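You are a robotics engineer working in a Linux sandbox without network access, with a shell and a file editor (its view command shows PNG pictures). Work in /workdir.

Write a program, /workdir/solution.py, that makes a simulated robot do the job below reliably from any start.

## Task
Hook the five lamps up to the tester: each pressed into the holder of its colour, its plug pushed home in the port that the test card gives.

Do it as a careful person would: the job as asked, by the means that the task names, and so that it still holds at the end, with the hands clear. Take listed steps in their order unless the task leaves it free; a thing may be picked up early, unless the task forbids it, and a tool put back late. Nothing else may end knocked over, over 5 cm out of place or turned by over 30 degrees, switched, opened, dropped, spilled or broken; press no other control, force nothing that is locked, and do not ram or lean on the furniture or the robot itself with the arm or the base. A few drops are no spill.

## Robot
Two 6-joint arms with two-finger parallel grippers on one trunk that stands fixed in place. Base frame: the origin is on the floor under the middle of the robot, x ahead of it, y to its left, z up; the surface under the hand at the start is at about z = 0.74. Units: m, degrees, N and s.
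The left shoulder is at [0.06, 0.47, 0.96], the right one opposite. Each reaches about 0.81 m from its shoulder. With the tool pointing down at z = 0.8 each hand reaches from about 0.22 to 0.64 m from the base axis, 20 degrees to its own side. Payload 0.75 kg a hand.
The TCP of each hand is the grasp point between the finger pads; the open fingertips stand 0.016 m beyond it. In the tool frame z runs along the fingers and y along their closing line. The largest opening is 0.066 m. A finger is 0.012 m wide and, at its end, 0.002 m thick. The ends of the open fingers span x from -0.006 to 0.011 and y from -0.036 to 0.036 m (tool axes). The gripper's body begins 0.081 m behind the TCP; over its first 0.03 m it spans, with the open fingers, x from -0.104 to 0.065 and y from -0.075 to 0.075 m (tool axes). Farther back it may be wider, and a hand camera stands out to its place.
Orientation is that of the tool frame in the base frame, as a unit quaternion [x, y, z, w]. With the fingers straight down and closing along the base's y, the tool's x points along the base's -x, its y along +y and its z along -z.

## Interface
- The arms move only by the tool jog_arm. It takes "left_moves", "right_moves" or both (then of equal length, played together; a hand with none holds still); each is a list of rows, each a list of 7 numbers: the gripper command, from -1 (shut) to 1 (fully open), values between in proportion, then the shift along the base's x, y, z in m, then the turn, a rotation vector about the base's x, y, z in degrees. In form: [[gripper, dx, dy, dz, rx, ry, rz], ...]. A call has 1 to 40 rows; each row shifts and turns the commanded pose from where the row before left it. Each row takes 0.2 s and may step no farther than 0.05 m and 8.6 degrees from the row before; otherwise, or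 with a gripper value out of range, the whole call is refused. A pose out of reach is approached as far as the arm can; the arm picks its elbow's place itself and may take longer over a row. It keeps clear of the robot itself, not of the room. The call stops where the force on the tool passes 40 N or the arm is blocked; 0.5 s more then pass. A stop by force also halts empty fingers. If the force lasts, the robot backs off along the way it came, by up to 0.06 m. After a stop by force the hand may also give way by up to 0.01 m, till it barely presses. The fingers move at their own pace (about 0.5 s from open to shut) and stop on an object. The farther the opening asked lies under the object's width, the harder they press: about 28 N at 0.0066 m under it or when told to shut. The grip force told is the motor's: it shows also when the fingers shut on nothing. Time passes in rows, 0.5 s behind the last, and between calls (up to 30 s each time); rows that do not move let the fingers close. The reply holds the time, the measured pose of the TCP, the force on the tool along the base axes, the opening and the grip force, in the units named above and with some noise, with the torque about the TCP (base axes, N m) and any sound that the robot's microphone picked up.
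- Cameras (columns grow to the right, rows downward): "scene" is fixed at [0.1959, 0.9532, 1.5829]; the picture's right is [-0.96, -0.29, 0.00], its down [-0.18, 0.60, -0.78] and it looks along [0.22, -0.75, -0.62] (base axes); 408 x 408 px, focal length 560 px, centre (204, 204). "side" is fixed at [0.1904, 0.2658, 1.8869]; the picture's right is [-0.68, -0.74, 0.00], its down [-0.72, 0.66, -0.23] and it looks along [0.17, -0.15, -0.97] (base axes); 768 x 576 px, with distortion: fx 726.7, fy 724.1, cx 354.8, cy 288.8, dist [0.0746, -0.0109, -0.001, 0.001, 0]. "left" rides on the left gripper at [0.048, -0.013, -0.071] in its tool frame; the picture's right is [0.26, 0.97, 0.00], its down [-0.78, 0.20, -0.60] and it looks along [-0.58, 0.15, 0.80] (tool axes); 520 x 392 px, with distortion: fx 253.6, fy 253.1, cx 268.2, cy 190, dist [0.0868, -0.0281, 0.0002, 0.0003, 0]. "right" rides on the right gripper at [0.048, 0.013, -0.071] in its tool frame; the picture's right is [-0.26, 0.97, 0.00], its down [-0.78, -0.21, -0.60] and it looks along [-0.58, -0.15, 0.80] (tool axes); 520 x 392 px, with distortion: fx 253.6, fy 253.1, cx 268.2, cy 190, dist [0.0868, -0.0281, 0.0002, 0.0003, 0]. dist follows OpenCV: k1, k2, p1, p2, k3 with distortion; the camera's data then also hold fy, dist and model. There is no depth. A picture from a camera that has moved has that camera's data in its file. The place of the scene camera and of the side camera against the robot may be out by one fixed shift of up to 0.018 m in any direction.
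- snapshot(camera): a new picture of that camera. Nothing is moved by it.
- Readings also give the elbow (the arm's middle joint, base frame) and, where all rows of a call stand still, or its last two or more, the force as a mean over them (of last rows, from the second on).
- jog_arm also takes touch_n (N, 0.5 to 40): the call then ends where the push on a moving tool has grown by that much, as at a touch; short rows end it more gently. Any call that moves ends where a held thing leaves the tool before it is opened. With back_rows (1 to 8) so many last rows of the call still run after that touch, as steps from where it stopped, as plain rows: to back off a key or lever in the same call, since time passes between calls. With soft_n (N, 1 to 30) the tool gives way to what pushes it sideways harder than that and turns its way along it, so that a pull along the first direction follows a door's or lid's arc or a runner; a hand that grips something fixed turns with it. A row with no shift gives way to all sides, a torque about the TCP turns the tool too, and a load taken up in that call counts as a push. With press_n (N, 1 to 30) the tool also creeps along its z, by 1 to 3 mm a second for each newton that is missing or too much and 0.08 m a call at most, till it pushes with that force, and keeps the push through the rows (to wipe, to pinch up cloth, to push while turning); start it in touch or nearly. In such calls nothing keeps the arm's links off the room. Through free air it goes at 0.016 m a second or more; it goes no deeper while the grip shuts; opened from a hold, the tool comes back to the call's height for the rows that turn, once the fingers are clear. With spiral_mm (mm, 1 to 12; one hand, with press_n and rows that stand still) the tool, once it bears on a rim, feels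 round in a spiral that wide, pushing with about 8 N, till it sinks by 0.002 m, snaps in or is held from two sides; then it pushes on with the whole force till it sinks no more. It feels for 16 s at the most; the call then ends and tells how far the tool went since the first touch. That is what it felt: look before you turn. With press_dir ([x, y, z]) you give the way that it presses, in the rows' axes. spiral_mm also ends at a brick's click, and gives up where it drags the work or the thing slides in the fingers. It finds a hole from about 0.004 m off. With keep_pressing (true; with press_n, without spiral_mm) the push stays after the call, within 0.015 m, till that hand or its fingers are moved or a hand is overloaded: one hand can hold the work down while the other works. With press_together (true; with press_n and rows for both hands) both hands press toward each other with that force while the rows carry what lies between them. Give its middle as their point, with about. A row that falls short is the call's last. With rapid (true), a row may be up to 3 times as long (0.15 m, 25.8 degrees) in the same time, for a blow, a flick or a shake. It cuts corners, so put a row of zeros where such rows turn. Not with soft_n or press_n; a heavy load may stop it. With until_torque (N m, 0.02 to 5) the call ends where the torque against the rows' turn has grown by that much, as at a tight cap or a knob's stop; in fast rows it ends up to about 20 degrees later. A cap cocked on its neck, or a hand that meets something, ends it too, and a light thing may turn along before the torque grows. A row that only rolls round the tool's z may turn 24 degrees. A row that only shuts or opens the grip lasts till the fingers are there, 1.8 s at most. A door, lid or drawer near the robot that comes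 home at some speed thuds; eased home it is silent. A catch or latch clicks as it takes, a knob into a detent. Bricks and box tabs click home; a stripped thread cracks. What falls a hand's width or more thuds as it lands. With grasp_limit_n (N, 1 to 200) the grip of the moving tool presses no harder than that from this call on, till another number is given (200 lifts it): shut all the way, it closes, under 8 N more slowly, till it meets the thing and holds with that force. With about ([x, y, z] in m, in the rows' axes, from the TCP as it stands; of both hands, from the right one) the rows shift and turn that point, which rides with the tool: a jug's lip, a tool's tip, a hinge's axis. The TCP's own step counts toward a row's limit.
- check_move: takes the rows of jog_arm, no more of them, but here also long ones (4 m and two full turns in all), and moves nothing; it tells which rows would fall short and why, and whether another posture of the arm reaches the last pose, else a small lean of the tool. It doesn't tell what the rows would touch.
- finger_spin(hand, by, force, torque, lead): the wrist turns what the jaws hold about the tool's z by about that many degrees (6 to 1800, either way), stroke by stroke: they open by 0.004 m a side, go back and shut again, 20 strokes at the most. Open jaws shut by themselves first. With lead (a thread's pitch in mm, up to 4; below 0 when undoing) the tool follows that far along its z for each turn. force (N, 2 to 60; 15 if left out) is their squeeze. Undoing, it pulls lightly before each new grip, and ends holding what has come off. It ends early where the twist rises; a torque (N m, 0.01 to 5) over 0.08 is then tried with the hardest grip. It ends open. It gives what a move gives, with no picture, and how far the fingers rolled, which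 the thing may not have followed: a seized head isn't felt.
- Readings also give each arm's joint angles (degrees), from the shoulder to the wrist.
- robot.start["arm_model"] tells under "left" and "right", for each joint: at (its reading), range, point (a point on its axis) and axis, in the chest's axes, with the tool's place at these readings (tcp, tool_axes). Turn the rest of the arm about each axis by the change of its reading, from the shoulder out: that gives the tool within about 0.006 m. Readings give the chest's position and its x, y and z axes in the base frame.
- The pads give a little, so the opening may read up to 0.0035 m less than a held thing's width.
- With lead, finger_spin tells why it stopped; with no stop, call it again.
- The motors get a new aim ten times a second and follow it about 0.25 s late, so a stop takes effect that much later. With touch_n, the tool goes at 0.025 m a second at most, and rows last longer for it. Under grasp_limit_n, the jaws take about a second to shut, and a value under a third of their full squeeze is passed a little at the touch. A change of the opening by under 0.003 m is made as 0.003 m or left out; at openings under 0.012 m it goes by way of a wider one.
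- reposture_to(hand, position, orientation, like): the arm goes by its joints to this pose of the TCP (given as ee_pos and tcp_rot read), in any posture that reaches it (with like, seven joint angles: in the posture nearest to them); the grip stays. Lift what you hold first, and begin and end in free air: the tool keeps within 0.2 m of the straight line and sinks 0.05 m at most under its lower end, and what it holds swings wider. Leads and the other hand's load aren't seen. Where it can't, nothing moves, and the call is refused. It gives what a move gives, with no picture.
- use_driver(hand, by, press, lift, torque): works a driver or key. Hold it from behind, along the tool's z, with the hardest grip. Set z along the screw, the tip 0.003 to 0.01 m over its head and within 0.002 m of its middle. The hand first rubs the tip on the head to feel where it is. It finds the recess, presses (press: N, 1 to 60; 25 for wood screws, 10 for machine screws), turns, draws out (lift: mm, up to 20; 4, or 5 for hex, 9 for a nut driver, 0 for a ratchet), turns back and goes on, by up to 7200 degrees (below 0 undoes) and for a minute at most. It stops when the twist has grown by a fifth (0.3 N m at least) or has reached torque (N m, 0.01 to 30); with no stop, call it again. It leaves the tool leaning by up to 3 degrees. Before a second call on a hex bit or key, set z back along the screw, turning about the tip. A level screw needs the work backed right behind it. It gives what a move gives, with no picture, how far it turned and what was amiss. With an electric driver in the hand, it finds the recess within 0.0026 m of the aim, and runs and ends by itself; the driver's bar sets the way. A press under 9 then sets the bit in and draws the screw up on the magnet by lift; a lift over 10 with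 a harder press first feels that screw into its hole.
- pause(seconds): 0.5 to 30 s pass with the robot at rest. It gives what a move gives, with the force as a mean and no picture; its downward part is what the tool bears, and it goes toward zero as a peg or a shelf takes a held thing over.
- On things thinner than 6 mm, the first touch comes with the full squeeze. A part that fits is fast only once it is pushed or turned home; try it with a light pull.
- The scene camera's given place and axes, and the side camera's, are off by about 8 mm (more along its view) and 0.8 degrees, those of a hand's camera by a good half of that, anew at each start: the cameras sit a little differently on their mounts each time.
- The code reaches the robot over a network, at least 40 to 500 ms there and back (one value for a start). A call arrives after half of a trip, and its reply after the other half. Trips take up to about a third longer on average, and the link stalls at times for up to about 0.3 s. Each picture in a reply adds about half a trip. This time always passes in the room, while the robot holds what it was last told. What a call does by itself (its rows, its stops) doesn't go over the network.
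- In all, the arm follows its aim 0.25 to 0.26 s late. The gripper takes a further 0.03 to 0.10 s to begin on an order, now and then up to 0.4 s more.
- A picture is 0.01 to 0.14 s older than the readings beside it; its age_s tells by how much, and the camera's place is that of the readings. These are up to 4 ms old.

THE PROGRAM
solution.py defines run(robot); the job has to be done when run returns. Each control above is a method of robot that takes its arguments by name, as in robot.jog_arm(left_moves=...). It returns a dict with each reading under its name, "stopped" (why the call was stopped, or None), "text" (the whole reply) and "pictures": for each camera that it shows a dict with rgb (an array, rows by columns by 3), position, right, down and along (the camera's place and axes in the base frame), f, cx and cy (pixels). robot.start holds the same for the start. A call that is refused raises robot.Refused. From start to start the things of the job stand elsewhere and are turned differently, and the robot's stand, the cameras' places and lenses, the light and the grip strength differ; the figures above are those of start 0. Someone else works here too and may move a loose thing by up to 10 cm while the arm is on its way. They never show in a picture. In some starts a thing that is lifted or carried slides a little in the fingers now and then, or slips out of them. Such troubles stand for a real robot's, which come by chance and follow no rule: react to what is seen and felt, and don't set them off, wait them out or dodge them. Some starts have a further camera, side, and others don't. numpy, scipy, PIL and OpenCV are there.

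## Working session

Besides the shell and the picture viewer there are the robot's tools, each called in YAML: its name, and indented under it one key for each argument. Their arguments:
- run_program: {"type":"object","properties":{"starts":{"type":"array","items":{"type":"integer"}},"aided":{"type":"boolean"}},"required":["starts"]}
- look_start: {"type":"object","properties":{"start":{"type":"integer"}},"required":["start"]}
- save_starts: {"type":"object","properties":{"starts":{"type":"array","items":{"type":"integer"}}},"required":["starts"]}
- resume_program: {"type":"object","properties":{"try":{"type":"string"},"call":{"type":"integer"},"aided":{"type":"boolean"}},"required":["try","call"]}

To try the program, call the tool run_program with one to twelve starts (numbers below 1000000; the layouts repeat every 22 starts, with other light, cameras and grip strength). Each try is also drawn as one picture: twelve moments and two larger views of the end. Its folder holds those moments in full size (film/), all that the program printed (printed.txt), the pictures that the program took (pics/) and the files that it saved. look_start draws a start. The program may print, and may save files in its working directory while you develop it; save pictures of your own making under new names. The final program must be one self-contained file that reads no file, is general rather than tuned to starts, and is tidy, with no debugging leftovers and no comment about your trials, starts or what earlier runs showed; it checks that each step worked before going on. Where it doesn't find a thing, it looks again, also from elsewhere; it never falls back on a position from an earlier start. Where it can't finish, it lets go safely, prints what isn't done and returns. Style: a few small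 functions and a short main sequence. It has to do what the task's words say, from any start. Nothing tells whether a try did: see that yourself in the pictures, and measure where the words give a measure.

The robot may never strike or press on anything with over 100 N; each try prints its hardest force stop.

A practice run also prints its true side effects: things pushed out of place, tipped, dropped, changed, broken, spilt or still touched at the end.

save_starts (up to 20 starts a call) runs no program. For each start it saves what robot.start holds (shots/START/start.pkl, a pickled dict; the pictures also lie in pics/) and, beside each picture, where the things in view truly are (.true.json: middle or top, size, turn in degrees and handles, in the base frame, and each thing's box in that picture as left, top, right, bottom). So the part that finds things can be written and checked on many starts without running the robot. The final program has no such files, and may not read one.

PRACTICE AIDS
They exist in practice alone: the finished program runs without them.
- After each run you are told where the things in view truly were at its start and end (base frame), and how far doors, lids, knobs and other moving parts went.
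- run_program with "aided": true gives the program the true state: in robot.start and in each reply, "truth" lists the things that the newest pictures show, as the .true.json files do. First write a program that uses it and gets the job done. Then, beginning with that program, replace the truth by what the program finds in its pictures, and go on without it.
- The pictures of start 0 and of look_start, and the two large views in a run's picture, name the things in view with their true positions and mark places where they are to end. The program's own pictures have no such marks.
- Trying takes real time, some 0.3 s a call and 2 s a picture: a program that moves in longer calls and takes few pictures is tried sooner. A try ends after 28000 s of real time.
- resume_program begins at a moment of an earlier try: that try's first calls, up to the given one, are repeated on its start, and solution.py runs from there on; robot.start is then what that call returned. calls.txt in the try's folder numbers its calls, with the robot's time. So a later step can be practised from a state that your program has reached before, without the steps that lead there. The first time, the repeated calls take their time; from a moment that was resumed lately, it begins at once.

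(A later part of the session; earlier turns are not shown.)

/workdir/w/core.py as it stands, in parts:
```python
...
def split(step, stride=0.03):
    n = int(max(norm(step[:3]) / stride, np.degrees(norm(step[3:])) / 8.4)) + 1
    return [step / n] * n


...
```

run_program:
  starts: [222,224,225,228,229,230,232,233,234,236,238,240]

```text
start 222: the program ran to its end; ended at 978 s after 431 calls; force stops 0; side effects: none; picture: runs/051_start222/film.png
truly, at the start (base frame, m): orange lamp lead middle [0.433, -0.032, 0.747]; orange plate lamp middle [0.552, 0.043, 0.774], turned -79.0 degrees; orange lamp plug middle [0.423, -0.186, 0.746], turned -81.0 degrees; red lamp lead middle [0.397, -0.316, 0.747]; red plate lamp middle [0.551, -0.329, 0.774], turned -86.0 degrees; red lamp plug middle [0.316, -0.201, 0.746], turned -93.0 degrees; white lamp lead middle [0.369, 0.112, 0.747]; white plate lamp middle [0.531, 0.151, 0.774], turned -79.0 degrees; white lamp plug middle [0.273, 0.009, 0.746], turned 73.0 degrees; blue lamp lead middle [0.389, -0.389, 0.747]; blue plate lamp middle [0.555, -0.384, 0.774], turned -86.0 degrees; blue lamp plug middle [0.269, -0.315, 0.746], turned 127.0 degrees; green lamp lead middle [0.396, 0.044, 0.747]; green plate lamp middle [0.541, 0.097, 0.774], turned -79.0 degrees; green lamp plug middle [0.348, -0.088, 0.746], turned -72.0 degrees; lamp rack middle [0.542, 0.097, 0.751], turned -79.0 degrees
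truly, at the end (base frame, m): orange lamp lead middle [0.441, -0.088, 0.768]; orange plate lamp middle [0.523, -0.054, 0.807], turned -92.0 degrees; orange lamp plug middle [0.471, -0.16, 0.766], turned -78.0 degrees; red lamp lead middle [0.416, -0.118, 0.763]; red plate lamp middle [0.532, -0.101, 0.807], turned -67.0 degrees; red lamp plug middle [0.455, -0.066, 0.766], turned 125.0 degrees; white lamp lead middle [0.45, -0.188, 0.762]; white plate lamp middle [0.541, -0.148, 0.807], turned -86.0 degrees; white lamp plug middle [0.49, -0.255, 0.766], turned -76.0 degrees; blue lamp lead middle [0.435, -0.2, 0.769]; blue plate lamp middle [0.549, -0.195, 0.807], turned -58.0 degrees; blue lamp plug middle [0.464, -0.113, 0.766], turned -79.0 degrees; green lamp lead middle [0.44, -0.255, 0.765]; green plate lamp middle [0.558, -0.242, 0.807], turned -78.0 degrees; green lamp plug middle [0.482, -0.207, 0.766], turned -77.0 degrees; brown kit mailer right front ear middle [0.323, 0.485, 0.741], turned to -0.0 degrees (shut 90.0, open 0.0)
truly, parts that move: brown kit mailer right outer wall turns from 90 (shut) to 0 (open) degrees: 0 at the start, 0 to 0 on the way, 0 at the end; brown kit mailer front wall turns from 90 (shut) to 0 (open) degrees: 0 at the start, 0 to 0 on the way, 0 at the end; brown kit mailer right front ear turns from 90 (shut) to 0 (open) degrees: -0 at the start, -0 to -0 on the way, -0 at the end
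All five lamps are hooked up.

start 224: the program ran to its end; ended at 1040 s after 408 calls; force stops 0; side effects: none; picture: runs/051_start224/film.png
truly, at the start (base frame, m): orange lamp lead middle [0.391, 0.066, 0.747]; orange plate lamp middle [0.511, 0.139, 0.774], turned -80.0 degrees; orange lamp plug middle [0.378, -0.088, 0.746], turned -82.0 degrees; red lamp lead middle [0.317, -0.296, 0.747]; red plate lamp middle [0.461, -0.352, 0.774], turned -102.0 degrees; red lamp plug middle [0.271, -0.163, 0.746], turned -109.0 degrees; white lamp lead middle [0.329, 0.211, 0.747]; white plate lamp middle [0.492, 0.247, 0.774], turned -80.0 degrees; white lamp plug middle [0.231, 0.11, 0.746], turned 72.0 degrees; blue lamp lead middle [0.289, -0.364, 0.747]; blue plate lamp middle [0.45, -0.406, 0.774], turned -102.0 degrees; blue lamp plug middle [0.195, -0.259, 0.746], turned 111.0 degrees; green lamp lead middle [0.355, 0.142, 0.747]; green plate lamp middle [0.501, 0.193, 0.774], turned -80.0 degrees; green lamp plug middle [0.305, 0.011, 0.746], turned -72.0 degrees; lamp rack middle [0.456, -0.379, 0.751], turned -102.0 degrees
truly, at the end (base frame, m): orange lamp lead middle [0.405, -0.075, 0.763]; orange plate lamp middle [0.478, -0.06, 0.807], turned -104.0 degrees; orange lamp plug middle [0.421, -0.164, 0.767], turned 83.0 degrees; red lamp lead middle [0.395, -0.125, 0.771]; red plate lamp middle [0.484, -0.107, 0.807], turned -74.0 degrees; red lamp plug middle [0.41, -0.069, 0.766], turned 3.0 degrees; white lamp lead middle [0.398, -0.187, 0.76]; white plate lamp middle [0.491, -0.155, 0.807], turned -83.0 degrees; white lamp plug middle [0.436, -0.259, 0.766], turned -81.0 degrees; blue lamp lead middle [0.371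, -0.177, 0.776]; blue plate lamp middle [0.498, -0.202, 0.807], turned -92.0 degrees; blue lamp plug middle [0.417, -0.116, 0.766], turned 97.0 degrees; green lamp lead middle [0.419, -0.189, 0.771]; green plate lamp middle [0.504, -0.25, 0.807], turned -136.0 degrees; green lamp plug middle [0.43, -0.212, 0.766], turned -79.0 degrees; brown kit mailer right outer wall middle [0.315, 0.477, 0.741], turned to 0.0 degrees (shut 90.0, open 0.0)
truly, parts that move: brown kit mailer right outer wall turns from 90 (shut) to 0 (open) degrees: 0 at the start, 0 to 0 on the way, 0 at the end
All five lamps are hooked up.

start 225: the program ran to its end; ended at 904 s after 415 calls; force stops 0; side effects: none; picture: runs/051_start225/film.png
truly, at the start (base frame, m): orange lamp lead middle [0.348, 0.126, 0.747]; orange plate lamp middle [0.479, 0.174, 0.774], turned -91.0 degrees; orange lamp plug middle [0.305, -0.023, 0.746], turned -93.0 degrees; red lamp lead middle [0.318, -0.203, 0.747]; red plate lamp middle [0.472, -0.214, 0.774], turned -85.0 degrees; red lamp plug middle [0.235, -0.089, 0.746], turned -92.0 degrees; white lamp lead middle [0.316, 0.28, 0.747]; white plate lamp middle [0.482, 0.284, 0.774], turned -91.0 degrees; white lamp plug middle [0.2, 0.2, 0.746], turned 61.0 degrees; blue lamp lead middle [0.311, -0.276, 0.747]; blue plate lamp middle [0.477, -0.269, 0.774], turned -85.0 degrees; blue lamp plug middle [0.19, -0.203, 0.746], turned 128.0 degrees; green lamp lead middle [0.327, 0.208, 0.747]; green plate lamp middle [0.481, 0.229, 0.774], turned -91.0 degrees; green lamp plug middle [0.252, 0.089, 0.746], turned -84.0 degrees; lamp tester middle [0.427, -0.018, 0.768], turned -96.0 degrees
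truly, at the end (base frame, m): orange lamp lead middle [0.325, 0.068, 0.762]; orange plate lamp middle [0.438, 0.077, 0.807], turned -89.0 degrees; orange lamp plug middle [0.359, -0.011, 0.766], turned -88.0 degrees; red lamp lead middle [0.338, 0.032, 0.771]; red plate lamp middle [0.433, 0.029, 0.807], turned -63.0 degrees; red lamp plug middle [0.37, 0.085, 0.766], turned -97.0 degrees; white lamp lead middle [0.318, -0.023, 0.767]; white plate lamp middle [0.427, -0.018, 0.807], turned -110.0 degrees; white lamp plug middle [0.348, -0.106, 0.766], turned -95.0 degrees; blue lamp lead middle [0.309, -0.02, 0.766]; blue plate lamp middle [0.422, -0.066, 0.807], turned -92.0 degrees; blue lamp plug middle [0.365, 0.038, 0.765], turned -107.0 degrees; green lamp lead middle [0.318, -0.086, 0.782]; green plate lamp middle [0.417, -0.114, 0.807], turned -135.0 degrees; green lamp plug middle [0.353, -0.058, 0.766], turned 91.0 degrees; fixings packet middle [0.285, 0.47, 0.75], turned -4.0 degrees
All five lamps are hooked up.

start 228: the program ran to its end; ended at 974 s after 418 calls; force stops 0; side effects: none; picture: runs/051_start228/film.png
truly, at the start (base frame, m): orange lamp lead middle [0.379, 0.06, 0.747]; orange plate lamp middle [0.515, 0.093, 0.774], turned -98.0 degrees; orange lamp plug middle [0.32, -0.083, 0.746], turned -99.0 degrees; red lamp lead middle [0.353, -0.274, 0.747]; red plate lamp middle [0.505, -0.306, 0.774], turned -92.0 degrees; red lamp plug middle [0.286, -0.151, 0.746], turned -99.0 degrees; white lamp lead middle [0.364, 0.217, 0.747]; white plate lamp middle [0.53, 0.202, 0.774], turned -98.0 degrees; white lamp plug middle [0.24, 0.15, 0.746], turned 55.0 degrees; blue lamp lead middle [0.337, -0.346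, 0.747]; blue plate lamp middle [0.503, -0.36, 0.774], turned -92.0 degrees; blue lamp plug middle [0.227, -0.258, 0.746], turned 121.0 degrees; green lamp lead middle [0.368, 0.143, 0.747]; green plate lamp middle [0.522, 0.147, 0.774], turned -98.0 degrees; green lamp plug middle [0.28, 0.033, 0.746], turned -90.0 degrees; lamp tester middle [0.469, -0.109, 0.768], turned -94.0 degrees
truly, at the end (base frame, m): orange lamp lead middle [0.385, -0.003, 0.77]; orange plate lamp middle [0.476, -0.013, 0.807], turned -113.0 degrees; orange lamp plug middle [0.4, -0.104, 0.766], turned 85.0 degrees; red lamp lead middle [0.356, -0.053, 0.763]; red plate lamp middle [0.472, -0.061, 0.807], turned -83.0 degrees; red lamp plug middle [0.407, -0.009, 0.765], turned -104.0 degrees; white lamp lead middle [0.37, -0.096, 0.782]; white plate lamp middle [0.469, -0.109, 0.807], turned -133.0 degrees; white lamp plug middle [0.394, -0.2, 0.766], turned -95.0 degrees; blue lamp lead middle [0.377, -0.141, 0.783]; blue plate lamp middle [0.466, -0.157, 0.807], turned -71.0 degrees; blue lamp plug middle [0.404, -0.056, 0.765], turned 150.0 degrees; green lamp lead middle [0.371, -0.136, 0.767]; green plate lamp middle [0.462, -0.205, 0.807], turned -128.0 degrees; green lamp plug middle [0.397, -0.152, 0.766], turned -111.0 degrees; brown kit mailer right front ear middle [0.273, 0.535, 0.741], turned to -0.0 degrees (shut 90.0, open 0.0)
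truly, parts that move: brown kit mailer right front ear turns from 90 (shut) to 0 (open) degrees: -0 at the start, -0 to -0 on the way, -0 at the end
All five lamps are hooked up.

start 229: the program ran to its end; ended at 1078 s after 451 calls; force stops 0; side effects: none; picture: runs/051_start229/film.png
truly, at the start (base frame, m): orange lamp lead middle [0.454, 0.171, 0.747]; orange plate lamp middle [0.593, 0.188, 0.774], turned -104.0 degrees; orange lamp plug middle [0.379, 0.036, 0.746], turned -106.0 degrees; red lamp lead middle [0.384, -0.252, 0.747]; red plate lamp middle [0.537, -0.276, 0.774], turned -90.0 degrees; red lamp plug middle [0.312, -0.132, 0.746], turned -97.0 degrees; white lamp lead middle [0.458, 0.328, 0.747]; white plate lamp middle [0.621, 0.295, 0.774], turned -104.0 degrees; white lamp plug middle [0.327, 0.276, 0.746], turned 48.0 degrees; blue lamp lead middle [0.371, -0.324, 0.747]; blue plate lamp middle [0.538, -0.331, 0.774], turned -90.0 degrees; blue lamp plug middle [0.257, -0.242, 0.746], turned 123.0 degrees; green lamp lead middle [0.453, 0.255, 0.747]; green plate lamp middle [0.607, 0.241, 0.774], turned -104.0 degrees; green lamp plug middle [0.353, 0.156, 0.746], turned -97.0 degrees; lamp tester middle [0.533, -0.059, 0.768], turned -105.0 degrees
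truly, at the end (base frame, m): orange lamp lead middle [0.455, 0.058, 0.765]; orange plate lamp middle [0.558, 0.033, 0.807], turned -134.0 degrees; orange lamp plug middle [0.467, -0.041, 0.766], turned 74.0 degrees; red lamp lead middle [0.439, -0.005, 0.767]; red plate lamp middle [0.545, -0.013, 0.807], turned -61.0 degrees; red lamp plug middle [0.491, 0.051, 0.766], turned -106.0 degrees; white lamp lead middle [0.44, -0.027, 0.776]; white plate lamp middle [0.533, -0.059, 0.807], turned -145.0 degrees; white lamp plug middle [0.441, -0.134, 0.765], turned -28.0 degrees; blue lamp lead middle [0.425, -0.068, 0.763]; blue plate lamp middle [0.521, -0.106, 0.807], turned -82.0 degrees; blue lamp plug middle [0.478, 0.005, 0.766], turned -105.0 degrees; green lamp lead middle [0.419, -0.08, 0.77]; green plate lamp middle [0.508, -0.152, 0.807], turned -147.0 degrees; green lamp plug middle [0.455, -0.088, 0.766], turned 74.0 degrees; fixings packet middle [0.335, 0.42, 0.75], turned -4.0 degrees
truly, parts that move: brown kit mailer right inner wall turns from 90 (shut) to 0 (open) degrees: 0 at the start, 0 to 0 on the way, 0 at the end
All five lamps are hooked up.

start 230: the program ran to its end; ended at 1224 s after 501 calls; force stops 1, the hardest at 40 N; side effects: none; picture: runs/051_start230/film.png
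truly, at the start (base frame, m): orange lamp lead middle [0.411, -0.034, 0.747]; orange plate lamp middle [0.543, 0.016, 0.774], turned -91.0 degrees; orange lamp plug middle [0.369, -0.182, 0.746], turned -92.0 degrees; red lamp lead middle [0.468, -0.357, 0.747]; red plate lamp middle [0.623, -0.36, 0.774], turned -82.0 degrees; red lamp plug middle [0.38, -0.248, 0.746], turned -89.0 degrees; white lamp lead middle [0.378, 0.121, 0.747]; white plate lamp middle [0.545, 0.126, 0.774], turned -91.0 degrees; white lamp plug middle [0.263, 0.04, 0.746], turned 61.0 degrees; blue lamp lead middle [0.466, -0.43, 0.747]; blue plate lamp middle [0.631, -0.414, 0.774], turned -82.0 degrees; blue lamp plug middle [0.341, -0.364, 0.746], turned 131.0 degrees; green lamp lead middle [0.39, 0.048, 0.747]; green plate lamp middle [0.544, 0.071, 0.774], turned -91.0 degrees; green lamp plug middle [0.316, -0.071, 0.746], turned -83.0 degrees; lamp rack middle [0.544, 0.071, 0.751], turned -91.0 degrees
truly, at the end (base frame, m): orange lamp lead middle [0.394, -0.079, 0.765]; orange plate lamp middle [0.515, -0.072, 0.807], turned -119.0 degrees; orange lamp plug middle [0.429, -0.153, 0.766], turned -32.0 degrees; red lamp lead middle [0.42, -0.11, 0.769]; red plate lamp middle [0.506, -0.119, 0.807], turned -90.0 degrees; red lamp plug middle [0.448, -0.059, 0.766], turned 76.0 degrees; white lamp lead middle [0.378, -0.17, 0.764]; white plate lamp middle [0.496, -0.166, 0.807], turned -118.0 degrees; white lamp plug middle [0.409, -0.247, 0.766], turned 79.0 degrees; blue lamp lead middle [0.378, -0.16, 0.766]; blue plate lamp middle [0.487, -0.213, 0.807], turned -106.0 degrees; blue lamp plug middle [0.438, -0.106, 0.766], turned 120.0 degrees; green lamp lead middle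 [0.411, -0.193, 0.766]; green plate lamp middle [0.478, -0.26, 0.807], turned -136.0 degrees; green lamp plug middle [0.419, -0.2, 0.766], turned -100.0 degrees; brown kit mailer right front ear middle [0.273, 0.485, 0.741], turned to -0.0 degrees (shut 90.0, open 0.0)
truly, parts that move: brown kit mailer right front ear turns from 90 (shut) to 0 (open) degrees: -0 at the start, -0 to -0 on the way, -0 at the end
All five lamps are hooked up.

start 232: the program ran to its end; ended at 1236 s after 495 calls; force stops 1, the hardest at 40 N; side effects: none; picture: runs/051_start232/film.png
truly, at the start (base frame, m): orange lamp lead middle [0.438, 0.05, 0.747]; orange plate lamp middle [0.578, 0.063, 0.774], turned -106.0 degrees; orange lamp plug middle [0.359, -0.083, 0.746], turned -108.0 degrees; red lamp lead middle [0.505, -0.309, 0.747]; red plate lamp middle [0.647, -0.369, 0.774], turned -104.0 degrees; red lamp plug middle [0.463, -0.175, 0.746], turned -111.0 degrees; white lamp lead middle [0.447, 0.207, 0.747]; white plate lamp middle [0.608, 0.169, 0.774], turned -106.0 degrees; white lamp plug middle [0.314, 0.159, 0.746], turned 46.0 degrees; blue lamp lead middle [0.475, -0.376, 0.747]; blue plate lamp middle [0.634, -0.423, 0.774], turned -104.0 degrees; blue lamp plug middle [0.384, -0.268, 0.746], turned 109.0 degrees; green lamp lead middle [0.439, 0.134, 0.747]; green plate lamp middle [0.593, 0.116, 0.774], turned -106.0 degrees; green lamp plug middle [0.337, 0.038, 0.746], turned -98.0 degrees; brown kit mailer middle [0.415, 0.64, 0.741], turned -90.0 degrees
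truly, at the end (base frame, m): orange lamp lead middle [0.475, -0.095, 0.773]; orange plate lamp middle [0.552, -0.069, 0.807], turned -135.0 degrees; orange lamp plug middle [0.501, -0.175, 0.766], turned -68.0 degrees; red lamp lead middle [0.446, -0.137, 0.764]; red plate lamp middle [0.56, -0.116, 0.807], turned -73.0 degrees; red lamp plug middle [0.484, -0.08, 0.766], turned 100.0 degrees; white lamp lead middle [0.461, -0.206, 0.765]; white plate lamp middle [0.568, -0.163, 0.807], turned -92.0 degrees; white lamp plug middle [0.517, -0.269, 0.766], turned 100.0 degrees; blue lamp lead middle [0.461, -0.19, 0.762]; blue plate lamp middle [0.576, -0.211, 0.807], turned -92.0 degrees; blue lamp plug middle [0.493, -0.127, 0.766], turned -154.0 degrees; green lamp lead middle [0.475, -0.226, 0.763]; green plate lamp middle [0.584, -0.258, 0.807], turned -97.0 degrees; green lamp plug middle [0.509, -0.222, 0.766], turned -81.0 degrees; brown kit mailer right front ear middle [0.323, 0.485, 0.741], turned to -0.0 degrees (shut 90.0, open 0.0)
truly, parts that move: brown kit mailer right front ear turns from 90 (shut) to 0 (open) degrees: -0 at the start, -0 to -0 on the way, -0 at the end
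the white lamp is not where it was; trying again
the green lamp is not where it was; trying again
All five lamps are hooked up.

start 233: the program ran to its end; ended at 1090 s after 446 calls; force stops 1, the hardest at 40 N; side effects: none; picture: runs/051_start233/film.png
truly, at the start (base frame, m): orange lamp lead middle [0.375, 0.116, 0.747]; orange plate lamp middle [0.507, 0.163, 0.774], turned -92.0 degrees; orange lamp plug middle [0.33, -0.032, 0.746], turned -93.0 degrees; red lamp lead middle [0.382, -0.25, 0.747]; red plate lamp middle [0.536, -0.236, 0.774], turned -76.0 degrees; red lamp plug middle [0.282, -0.151, 0.746], turned -83.0 degrees; white lamp lead middle [0.345, 0.271, 0.747]; white plate lamp middle [0.511, 0.272, 0.774], turned -92.0 degrees; white lamp plug middle [0.228, 0.192, 0.746], turned 60.0 degrees; blue lamp lead middle [0.387, -0.323, 0.747]; blue plate lamp middle [0.55, -0.29, 0.774], turned -76.0 degrees; blue lamp plug middle [0.256, -0.271, 0.746], turned 137.0 degrees; green lamp lead middle [0.355, 0.198, 0.747]; green plate lamp middle [0.509, 0.218, 0.774], turned -92.0 degrees; green lamp plug middle [0.279, 0.08, 0.746], turned -84.0 degrees; lamp rack middle [0.509, 0.218, 0.751], turned -92.0 degrees
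truly, at the end (base frame, m): orange lamp lead middle [0.349, 0.075, 0.765]; orange plate lamp middle [0.466, 0.072, 0.807], turned -106.0 degrees; orange lamp plug middle [0.38, -0.008, 0.766], turned 33.0 degrees; red lamp lead middle [0.357, 0.013, 0.775]; red plate lamp middle [0.456, 0.025, 0.807], turned -55.0 degrees; red lamp plug middle [0.399, 0.086, 0.766], turned -102.0 degrees; white lamp lead middle [0.34, -0.013, 0.771]; white lamp plug middle [0.359, -0.102, 0.766], turned -99.0 degrees; blue lamp lead middle [0.33, -0.027, 0.769]; blue plate lamp middle [0.437, -0.069, 0.807], turned -72.0 degrees; blue lamp plug middle [0.389, 0.039, 0.766], turned -110.0 degrees; green lamp lead middle [0.32, -0.066, 0.766]; green plate lamp middle [0.427, -0.116, 0.807], turned -135.0 degrees; green lamp plug middle [0.37, -0.055, 0.766], turned -103.0 degrees; brown kit mailer right inner wall middle [0.315, 0.508, 0.741], turned to 0.0 degrees (shut 90.0, open 0.0); brown kit mailer right wall top middle [0.315, 0.543, 0.741], turned to 0.0 degrees (shut 90.0, open 0.0)
truly, parts that move: brown kit mailer right inner wall turns from 90 (shut) to 0 (open) degrees: 0 at the start, 0 to 0 on the way, 0 at the end; brown kit mailer right wall top turns from 90 (shut) to 0 (open) degrees: 0 at the start, 0 to 0 on the way, 0 at the end
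the white plug was not gripped; trying again
All five lamps are hooked up.

start 234: the program ran to its end; ended at 955 s after 405 calls; force stops 0; side effects: none; picture: runs/051_start234/film.png
truly, at the start (base frame, m): orange lamp lead middle [0.413, 0.236, 0.747]; orange plate lamp middle [0.539, 0.298, 0.774], turned -86.0 degrees; orange lamp plug middle [0.386, 0.084, 0.746], turned -87.0 degrees; red lamp lead middle [0.461, -0.18, 0.747]; red plate lamp middle [0.612, -0.146, 0.774], turned -68.0 degrees; red lamp plug middle [0.348, -0.095, 0.746], turned -75.0 degrees; white lamp lead middle [0.366, 0.387, 0.747]; white plate lamp middle [0.531, 0.407, 0.774], turned -86.0 degrees; white lamp plug middle [0.259, 0.295, 0.746], turned 67.0 degrees; blue lamp lead middle [0.475, -0.252, 0.747]; blue plate lamp middle [0.632, -0.197, 0.774], turned -68.0 degrees; blue lamp plug middle [0.339, -0.218, 0.746], turned 145.0 degrees; green lamp lead middle [0.385, 0.316, 0.747]; green plate lamp middle [0.535, 0.352, 0.774], turned -86.0 degrees; green lamp plug middle [0.322, 0.19, 0.746], turned -78.0 degrees; lamp tester middle [0.496, 0.065, 0.768], turned -96.0 degrees
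truly, at the end (base frame, m): orange lamp lead middle [0.391, 0.157, 0.765]; orange plate lamp middle [0.506, 0.161, 0.807], turned -108.0 degrees; orange lamp plug middle [0.428, 0.072, 0.766], turned 84.0 degrees; red lamp lead middle [0.384, 0.125, 0.766]; red plate lamp middle [0.501, 0.113, 0.807], turned -67.0 degrees; red lamp plug middle [0.438, 0.168, 0.766], turned 84.0 degrees; white lamp lead middle [0.393, 0.003, 0.77]; white plate lamp middle [0.496, 0.065, 0.807], turned -88.0 degrees; white lamp plug middle [0.418, -0.023, 0.766], turned 94.0 degrees; blue lamp lead middle [0.381, 0.079, 0.782]; blue plate lamp middle [0.491, 0.017, 0.807], turned -61.0 degrees; blue lamp plug middle [0.433, 0.12, 0.766], turned -104.0 degrees; green lamp lead middle [0.412, 0.006, 0.79]; green plate lamp middle [0.486, -0.03, 0.807], turned -129.0 degrees; green lamp plug middle [0.423, 0.025, 0.766], turned 37.0 degrees; fixings packet middle [0.335, 0.52, 0.75], turned -4.0 degrees
All five lamps are hooked up.

start 236: the program ran to its end; ended at 883 s after 392 calls; force stops 0; side effects: none; picture: runs/051_start236/film.png
truly, at the start (base frame, m): orange lamp lead middle [0.375, 0.17, 0.747]; orange plate lamp middle [0.507, 0.217, 0.774], turned -92.0 degrees; orange lamp plug middle [0.331, 0.022, 0.746], turned -93.0 degrees; red lamp lead middle [0.323, -0.151, 0.747]; red plate lamp middle [0.477, -0.166, 0.774], turned -86.0 degrees; red lamp plug middle [0.243, -0.035, 0.746], turned -93.0 degrees; white lamp lead middle [0.345, 0.325, 0.747]; white plate lamp middle [0.511, 0.327, 0.774], turned -92.0 degrees; white lamp plug middle [0.228, 0.245, 0.746], turned 61.0 degrees; blue lamp lead middle [0.314, -0.224, 0.747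]; blue plate lamp middle [0.481, -0.221, 0.774], turned -86.0 degrees; blue lamp plug middle [0.195, -0.149, 0.746], turned 127.0 degrees; green lamp lead middle [0.356, 0.252, 0.747]; green plate lamp middle [0.509, 0.272, 0.774], turned -92.0 degrees; green lamp plug middle [0.28, 0.133, 0.746], turned -84.0 degrees; lamp tester middle [0.418, 0.016, 0.768], turned -88.0 degrees
truly, at the end (base frame, m): orange lamp lead middle [0.363, 0.073, 0.801]; orange plate lamp middle [0.414, 0.112, 0.807], turned -91.0 degrees; orange lamp plug middle [0.349, 0.014, 0.766], turned 84.0 degrees; red lamp lead middle [0.31, 0.06, 0.766]; red plate lamp middle [0.416, 0.064, 0.807], turned -63.0 degrees; red lamp plug middle [0.346, 0.11, 0.766], turned -87.0 degrees; white lamp lead middle [0.307, -0.006, 0.768]; white plate lamp middle [0.418, 0.016, 0.807], turned -114.0 degrees; white lamp plug middle [0.353, -0.082, 0.766], turned -84.0 degrees; blue lamp lead middle [0.304, -0.006, 0.763]; blue plate lamp middle [0.419, -0.032, 0.807], turned -71.0 degrees; blue lamp plug middle [0.347, 0.062, 0.766], turned -94.0 degrees; green lamp lead middle [0.333, 0.0, 0.772]; green plate lamp middle [0.421, -0.08, 0.807], turned -114.0 degrees; green lamp plug middle [0.351, -0.034, 0.766], turned -85.0 degrees; gold bolt pot middle [0.375, -0.595, 0.769], turned 21.0 degrees
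All five lamps are hooked up.

start 238: the program ran to its end; ended at 1089 s after 444 calls; force stops 2, the hardest at 40 N; side effects: none; picture: runs/051_start238/film.png
truly, at the start (base frame, m): orange lamp lead middle [0.421, 0.161, 0.747]; orange plate lamp middle [0.534, 0.245, 0.774], turned -75.0 degrees; orange lamp plug middle [0.422, 0.007, 0.746], turned -76.0 degrees; red lamp lead middle [0.444, -0.241, 0.747]; red plate lamp middle [0.585, -0.305, 0.774], turned -105.0 degrees; red lamp plug middle [0.407, -0.105, 0.746], turned -112.0 degrees; white lamp lead middle [0.347, 0.3, 0.747]; white plate lamp middle [0.505, 0.351, 0.774], turned -75.0 degrees; white lamp plug middle [0.258, 0.19, 0.746], turned 77.0 degrees; blue lamp lead middle [0.412, -0.307, 0.747]; blue plate lamp middle [0.571, -0.358, 0.774], turned -105.0 degrees; blue lamp plug middle [0.324, -0.197, 0.746], turned 108.0 degrees; green lamp lead middle [0.378, 0.234, 0.747]; green plate lamp middle [0.519, 0.298, 0.774], turned -75.0 degrees; green lamp plug middle [0.34, 0.098, 0.746], turned -67.0 degrees; lamp tester middle [0.517, -0.038, 0.768], turned -94.0 degrees
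truly, at the end (base frame, m): orange lamp lead middle [0.408, 0.047, 0.765]; orange plate lamp middle [0.524, 0.058, 0.807], turned -102.0 degrees; orange lamp plug middle [0.449, -0.033, 0.766], turned -89.0 degrees; red lamp lead middle [0.44, 0.047, 0.764]; red plate lamp middle [0.521, 0.01, 0.807], turned -68.0 degrees; red lamp plug middle [0.455, 0.063, 0.766], turned 83.0 degrees; white lamp lead middle [0.442, -0.075, 0.779]; white plate lamp middle [0.517, -0.038, 0.807], turned -51.0 degrees; white lamp plug middle [0.441, -0.128, 0.766], turned 21.0 degrees; blue lamp lead middle [0.404, -0.052, 0.763]; blue plate lamp middle [0.514, -0.086, 0.807], turned -92.0 degrees; blue lamp plug middle [0.45, 0.016, 0.766], turned -96.0 degrees; green lamp lead middle [0.425, -0.073, 0.764]; green plate lamp middle [0.51, -0.134, 0.807], turned -110.0 degrees; green lamp plug middle [0.445, -0.081, 0.766], turned -161.0 degrees; fixings packet middle [0.335, 0.42, 0.75], turned -4.0 degrees
truly, parts that move: brown kit mailer right inner wall turns from 90 (shut) to 0 (open) degrees: 0 at the start, 0 to 0 on the way, 0 at the end
All five lamps are hooked up.

start 240: the program ran to its end; ended at 1036 s after 411 calls; force stops 0; side effects: none; picture: runs/051_start240/film.png
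truly, at the start (base frame, m): orange lamp lead middle [0.378, 0.036, 0.747]; orange plate lamp middle [0.492, 0.118, 0.774], turned -75.0 degrees; orange lamp plug middle [0.378, -0.119, 0.746], turned -77.0 degrees; red lamp lead middle [0.382, -0.332, 0.747]; red plate lamp middle [0.524, -0.392, 0.774], turned -104.0 degrees; red lamp plug middle [0.34, -0.197, 0.746], turned -111.0 degrees; white lamp lead middle [0.305, 0.175, 0.747]; white plate lamp middle [0.464, 0.225, 0.774], turned -75.0 degrees; white lamp plug middle [0.216, 0.066, 0.746], turned 77.0 degrees; blue lamp lead middle [0.352, -0.399, 0.747]; blue plate lamp middle [0.511, -0.446, 0.774], turned -104.0 degrees; blue lamp plug middle [0.261, -0.291, 0.746], turned 109.0 degrees; green lamp lead middle [0.336, 0.109, 0.747]; green plate lamp middle [0.478, 0.171, 0.774], turned -75.0 degrees; green lamp plug middle [0.297, -0.026, 0.746], turned -68.0 degrees; lamp rack middle [0.478, 0.171, 0.751], turned -75.0 degrees
truly, at the end (base frame, m): orange lamp lead middle [0.413, -0.057, 0.773]; orange plate lamp middle [0.494, -0.048, 0.807], turned -107.0 degrees; orange lamp plug middle [0.431, -0.147, 0.766], turned 94.0 degrees; red lamp lead middle [0.383, -0.102, 0.762]; red plate lamp middle [0.496, -0.096, 0.807], turned -71.0 degrees; red lamp plug middle [0.425, -0.052, 0.766], turned 148.0 degrees; white lamp lead middle [0.387, -0.199, 0.763]; white plate lamp middle [0.499, -0.143, 0.807], turned -95.0 degrees; white lamp plug middle [0.436, -0.243, 0.766], turned 94.0 degrees; blue lamp lead middle [0.407, -0.181, 0.783]; blue plate lamp middle [0.502, -0.191, 0.807], turned -78.0 degrees; blue lamp plug middle [0.427, -0.099, 0.765], turned 158.0 degrees; green lamp lead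 middle [0.389, -0.203, 0.766]; green plate lamp middle [0.505, -0.239, 0.807], turned -101.0 degrees; green lamp plug middle [0.434, -0.195, 0.766], turned 93.0 degrees; brown kit mailer right outer wall middle [0.315, 0.477, 0.741], turned to 0.0 degrees (shut 90.0, open 0.0)
truly, parts that move: brown kit mailer right outer wall turns from 90 (shut) to 0 (open) degrees: 0 at the start, 0 to 0 on the way, 0 at the end
All five lamps are hooked up.
```

View /workdir/runs/051_start233/film.png

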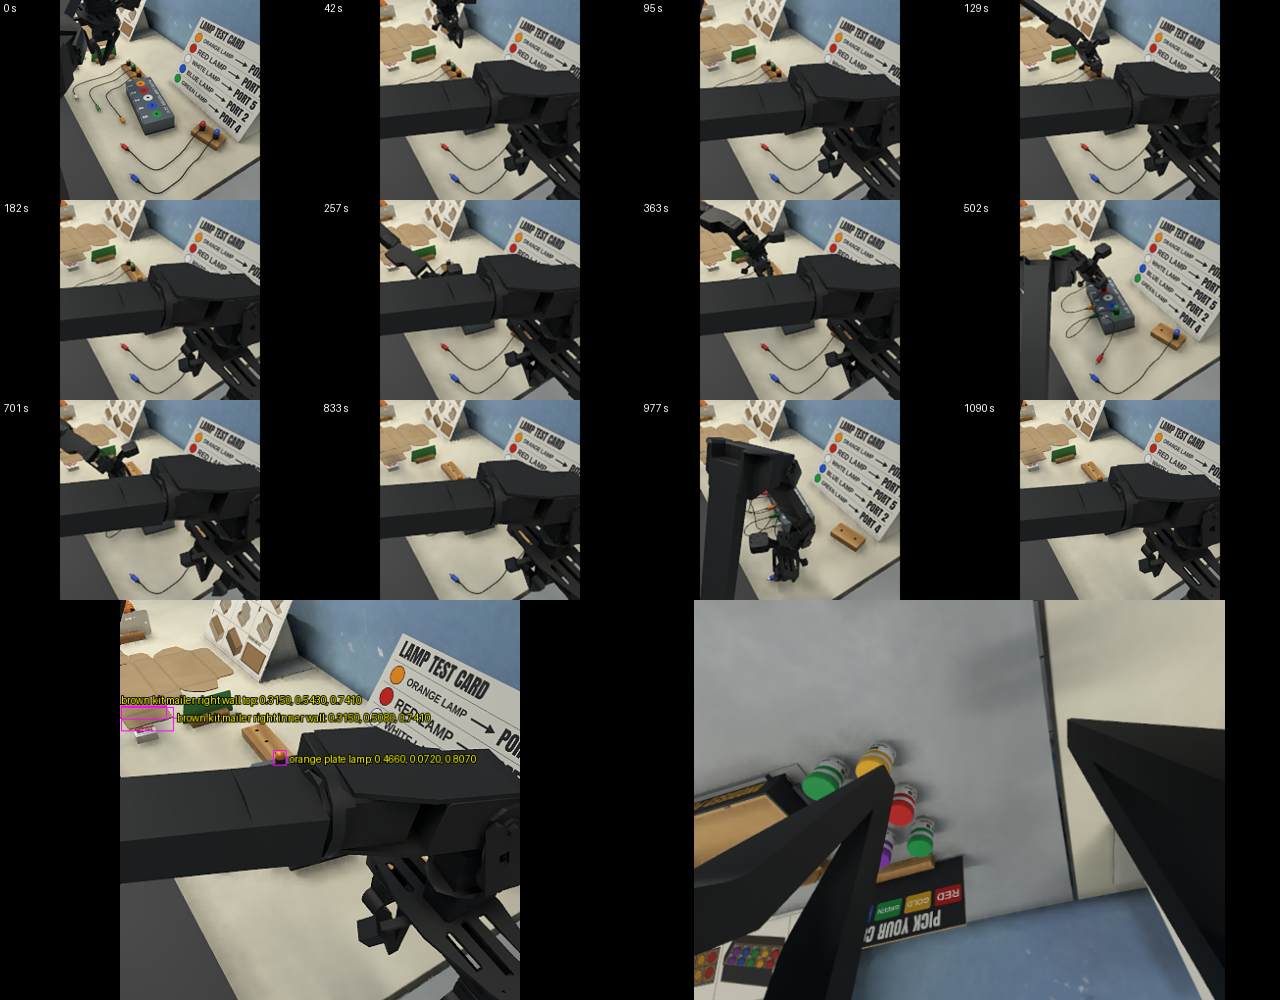

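```bash
cd /workdir && ls runs/051_start233 runs/051_start233/film && ls runs/051_start233/pics | tail -5 && tail -5 runs/051_start233/calls.txt && grep -n -i "stop" runs/051_start2*/calls.txt | cut -c1-250 | head -20
```

```text
runs/051_start233:
calls.txt
film
film.png
pics
printed.txt
solution.py

runs/051_start233/film:
00_0s.png
01_42s.png
02_95s.png
03_129s.png
04_182s.png
05_257s.png
06_363s.png
07_502s.png
08_701s.png
09_833s.png
10_977s.png
11_1090s.png
477_left.png
495_left.json
495_left.png
499_right.json
499_right.png
442 1074.0 s snapshot
443 1080.1 s jog_arm
444 1084.4 s jog_arm
445 1084.7 s snapshot
446 1089.8 s jog_arm
```

```bash
cd /workdir && python3 -c "
import cv2,glob,numpy as np
ims=[]
for d in sorted(glob.glob('runs/051_*')):
    f=sorted(glob.glob(d+'/pics/*.png'))[-1]
    im=cv2.imread(f); cv2.putText(im,d[-3:]+' '+f.split('/')[-1],(5,20),0,.6,(0,255,255),2); ims.append(im)
cv2.imwrite('w/m2.png',np.vstack([np.hstack(ims[i:i+3]) for i in range(0,12,3)]))
f=sorted(glob.glob('runs/051_start233/pics/*.png'))[-2:]
cv2.imwrite('w/m3.png',np.hstack([cv2.resize(cv2.imread(g),None,fx=1.6,fy=1.6) for g in f]))
"; head -5 runs/051_start233/calls.txt
```

```text
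1 3.5 s jog_arm
2 5.7 s jog_arm
3 5.9 s snapshot
4 10.9 s jog_arm
5 11.2 s snapshot
```

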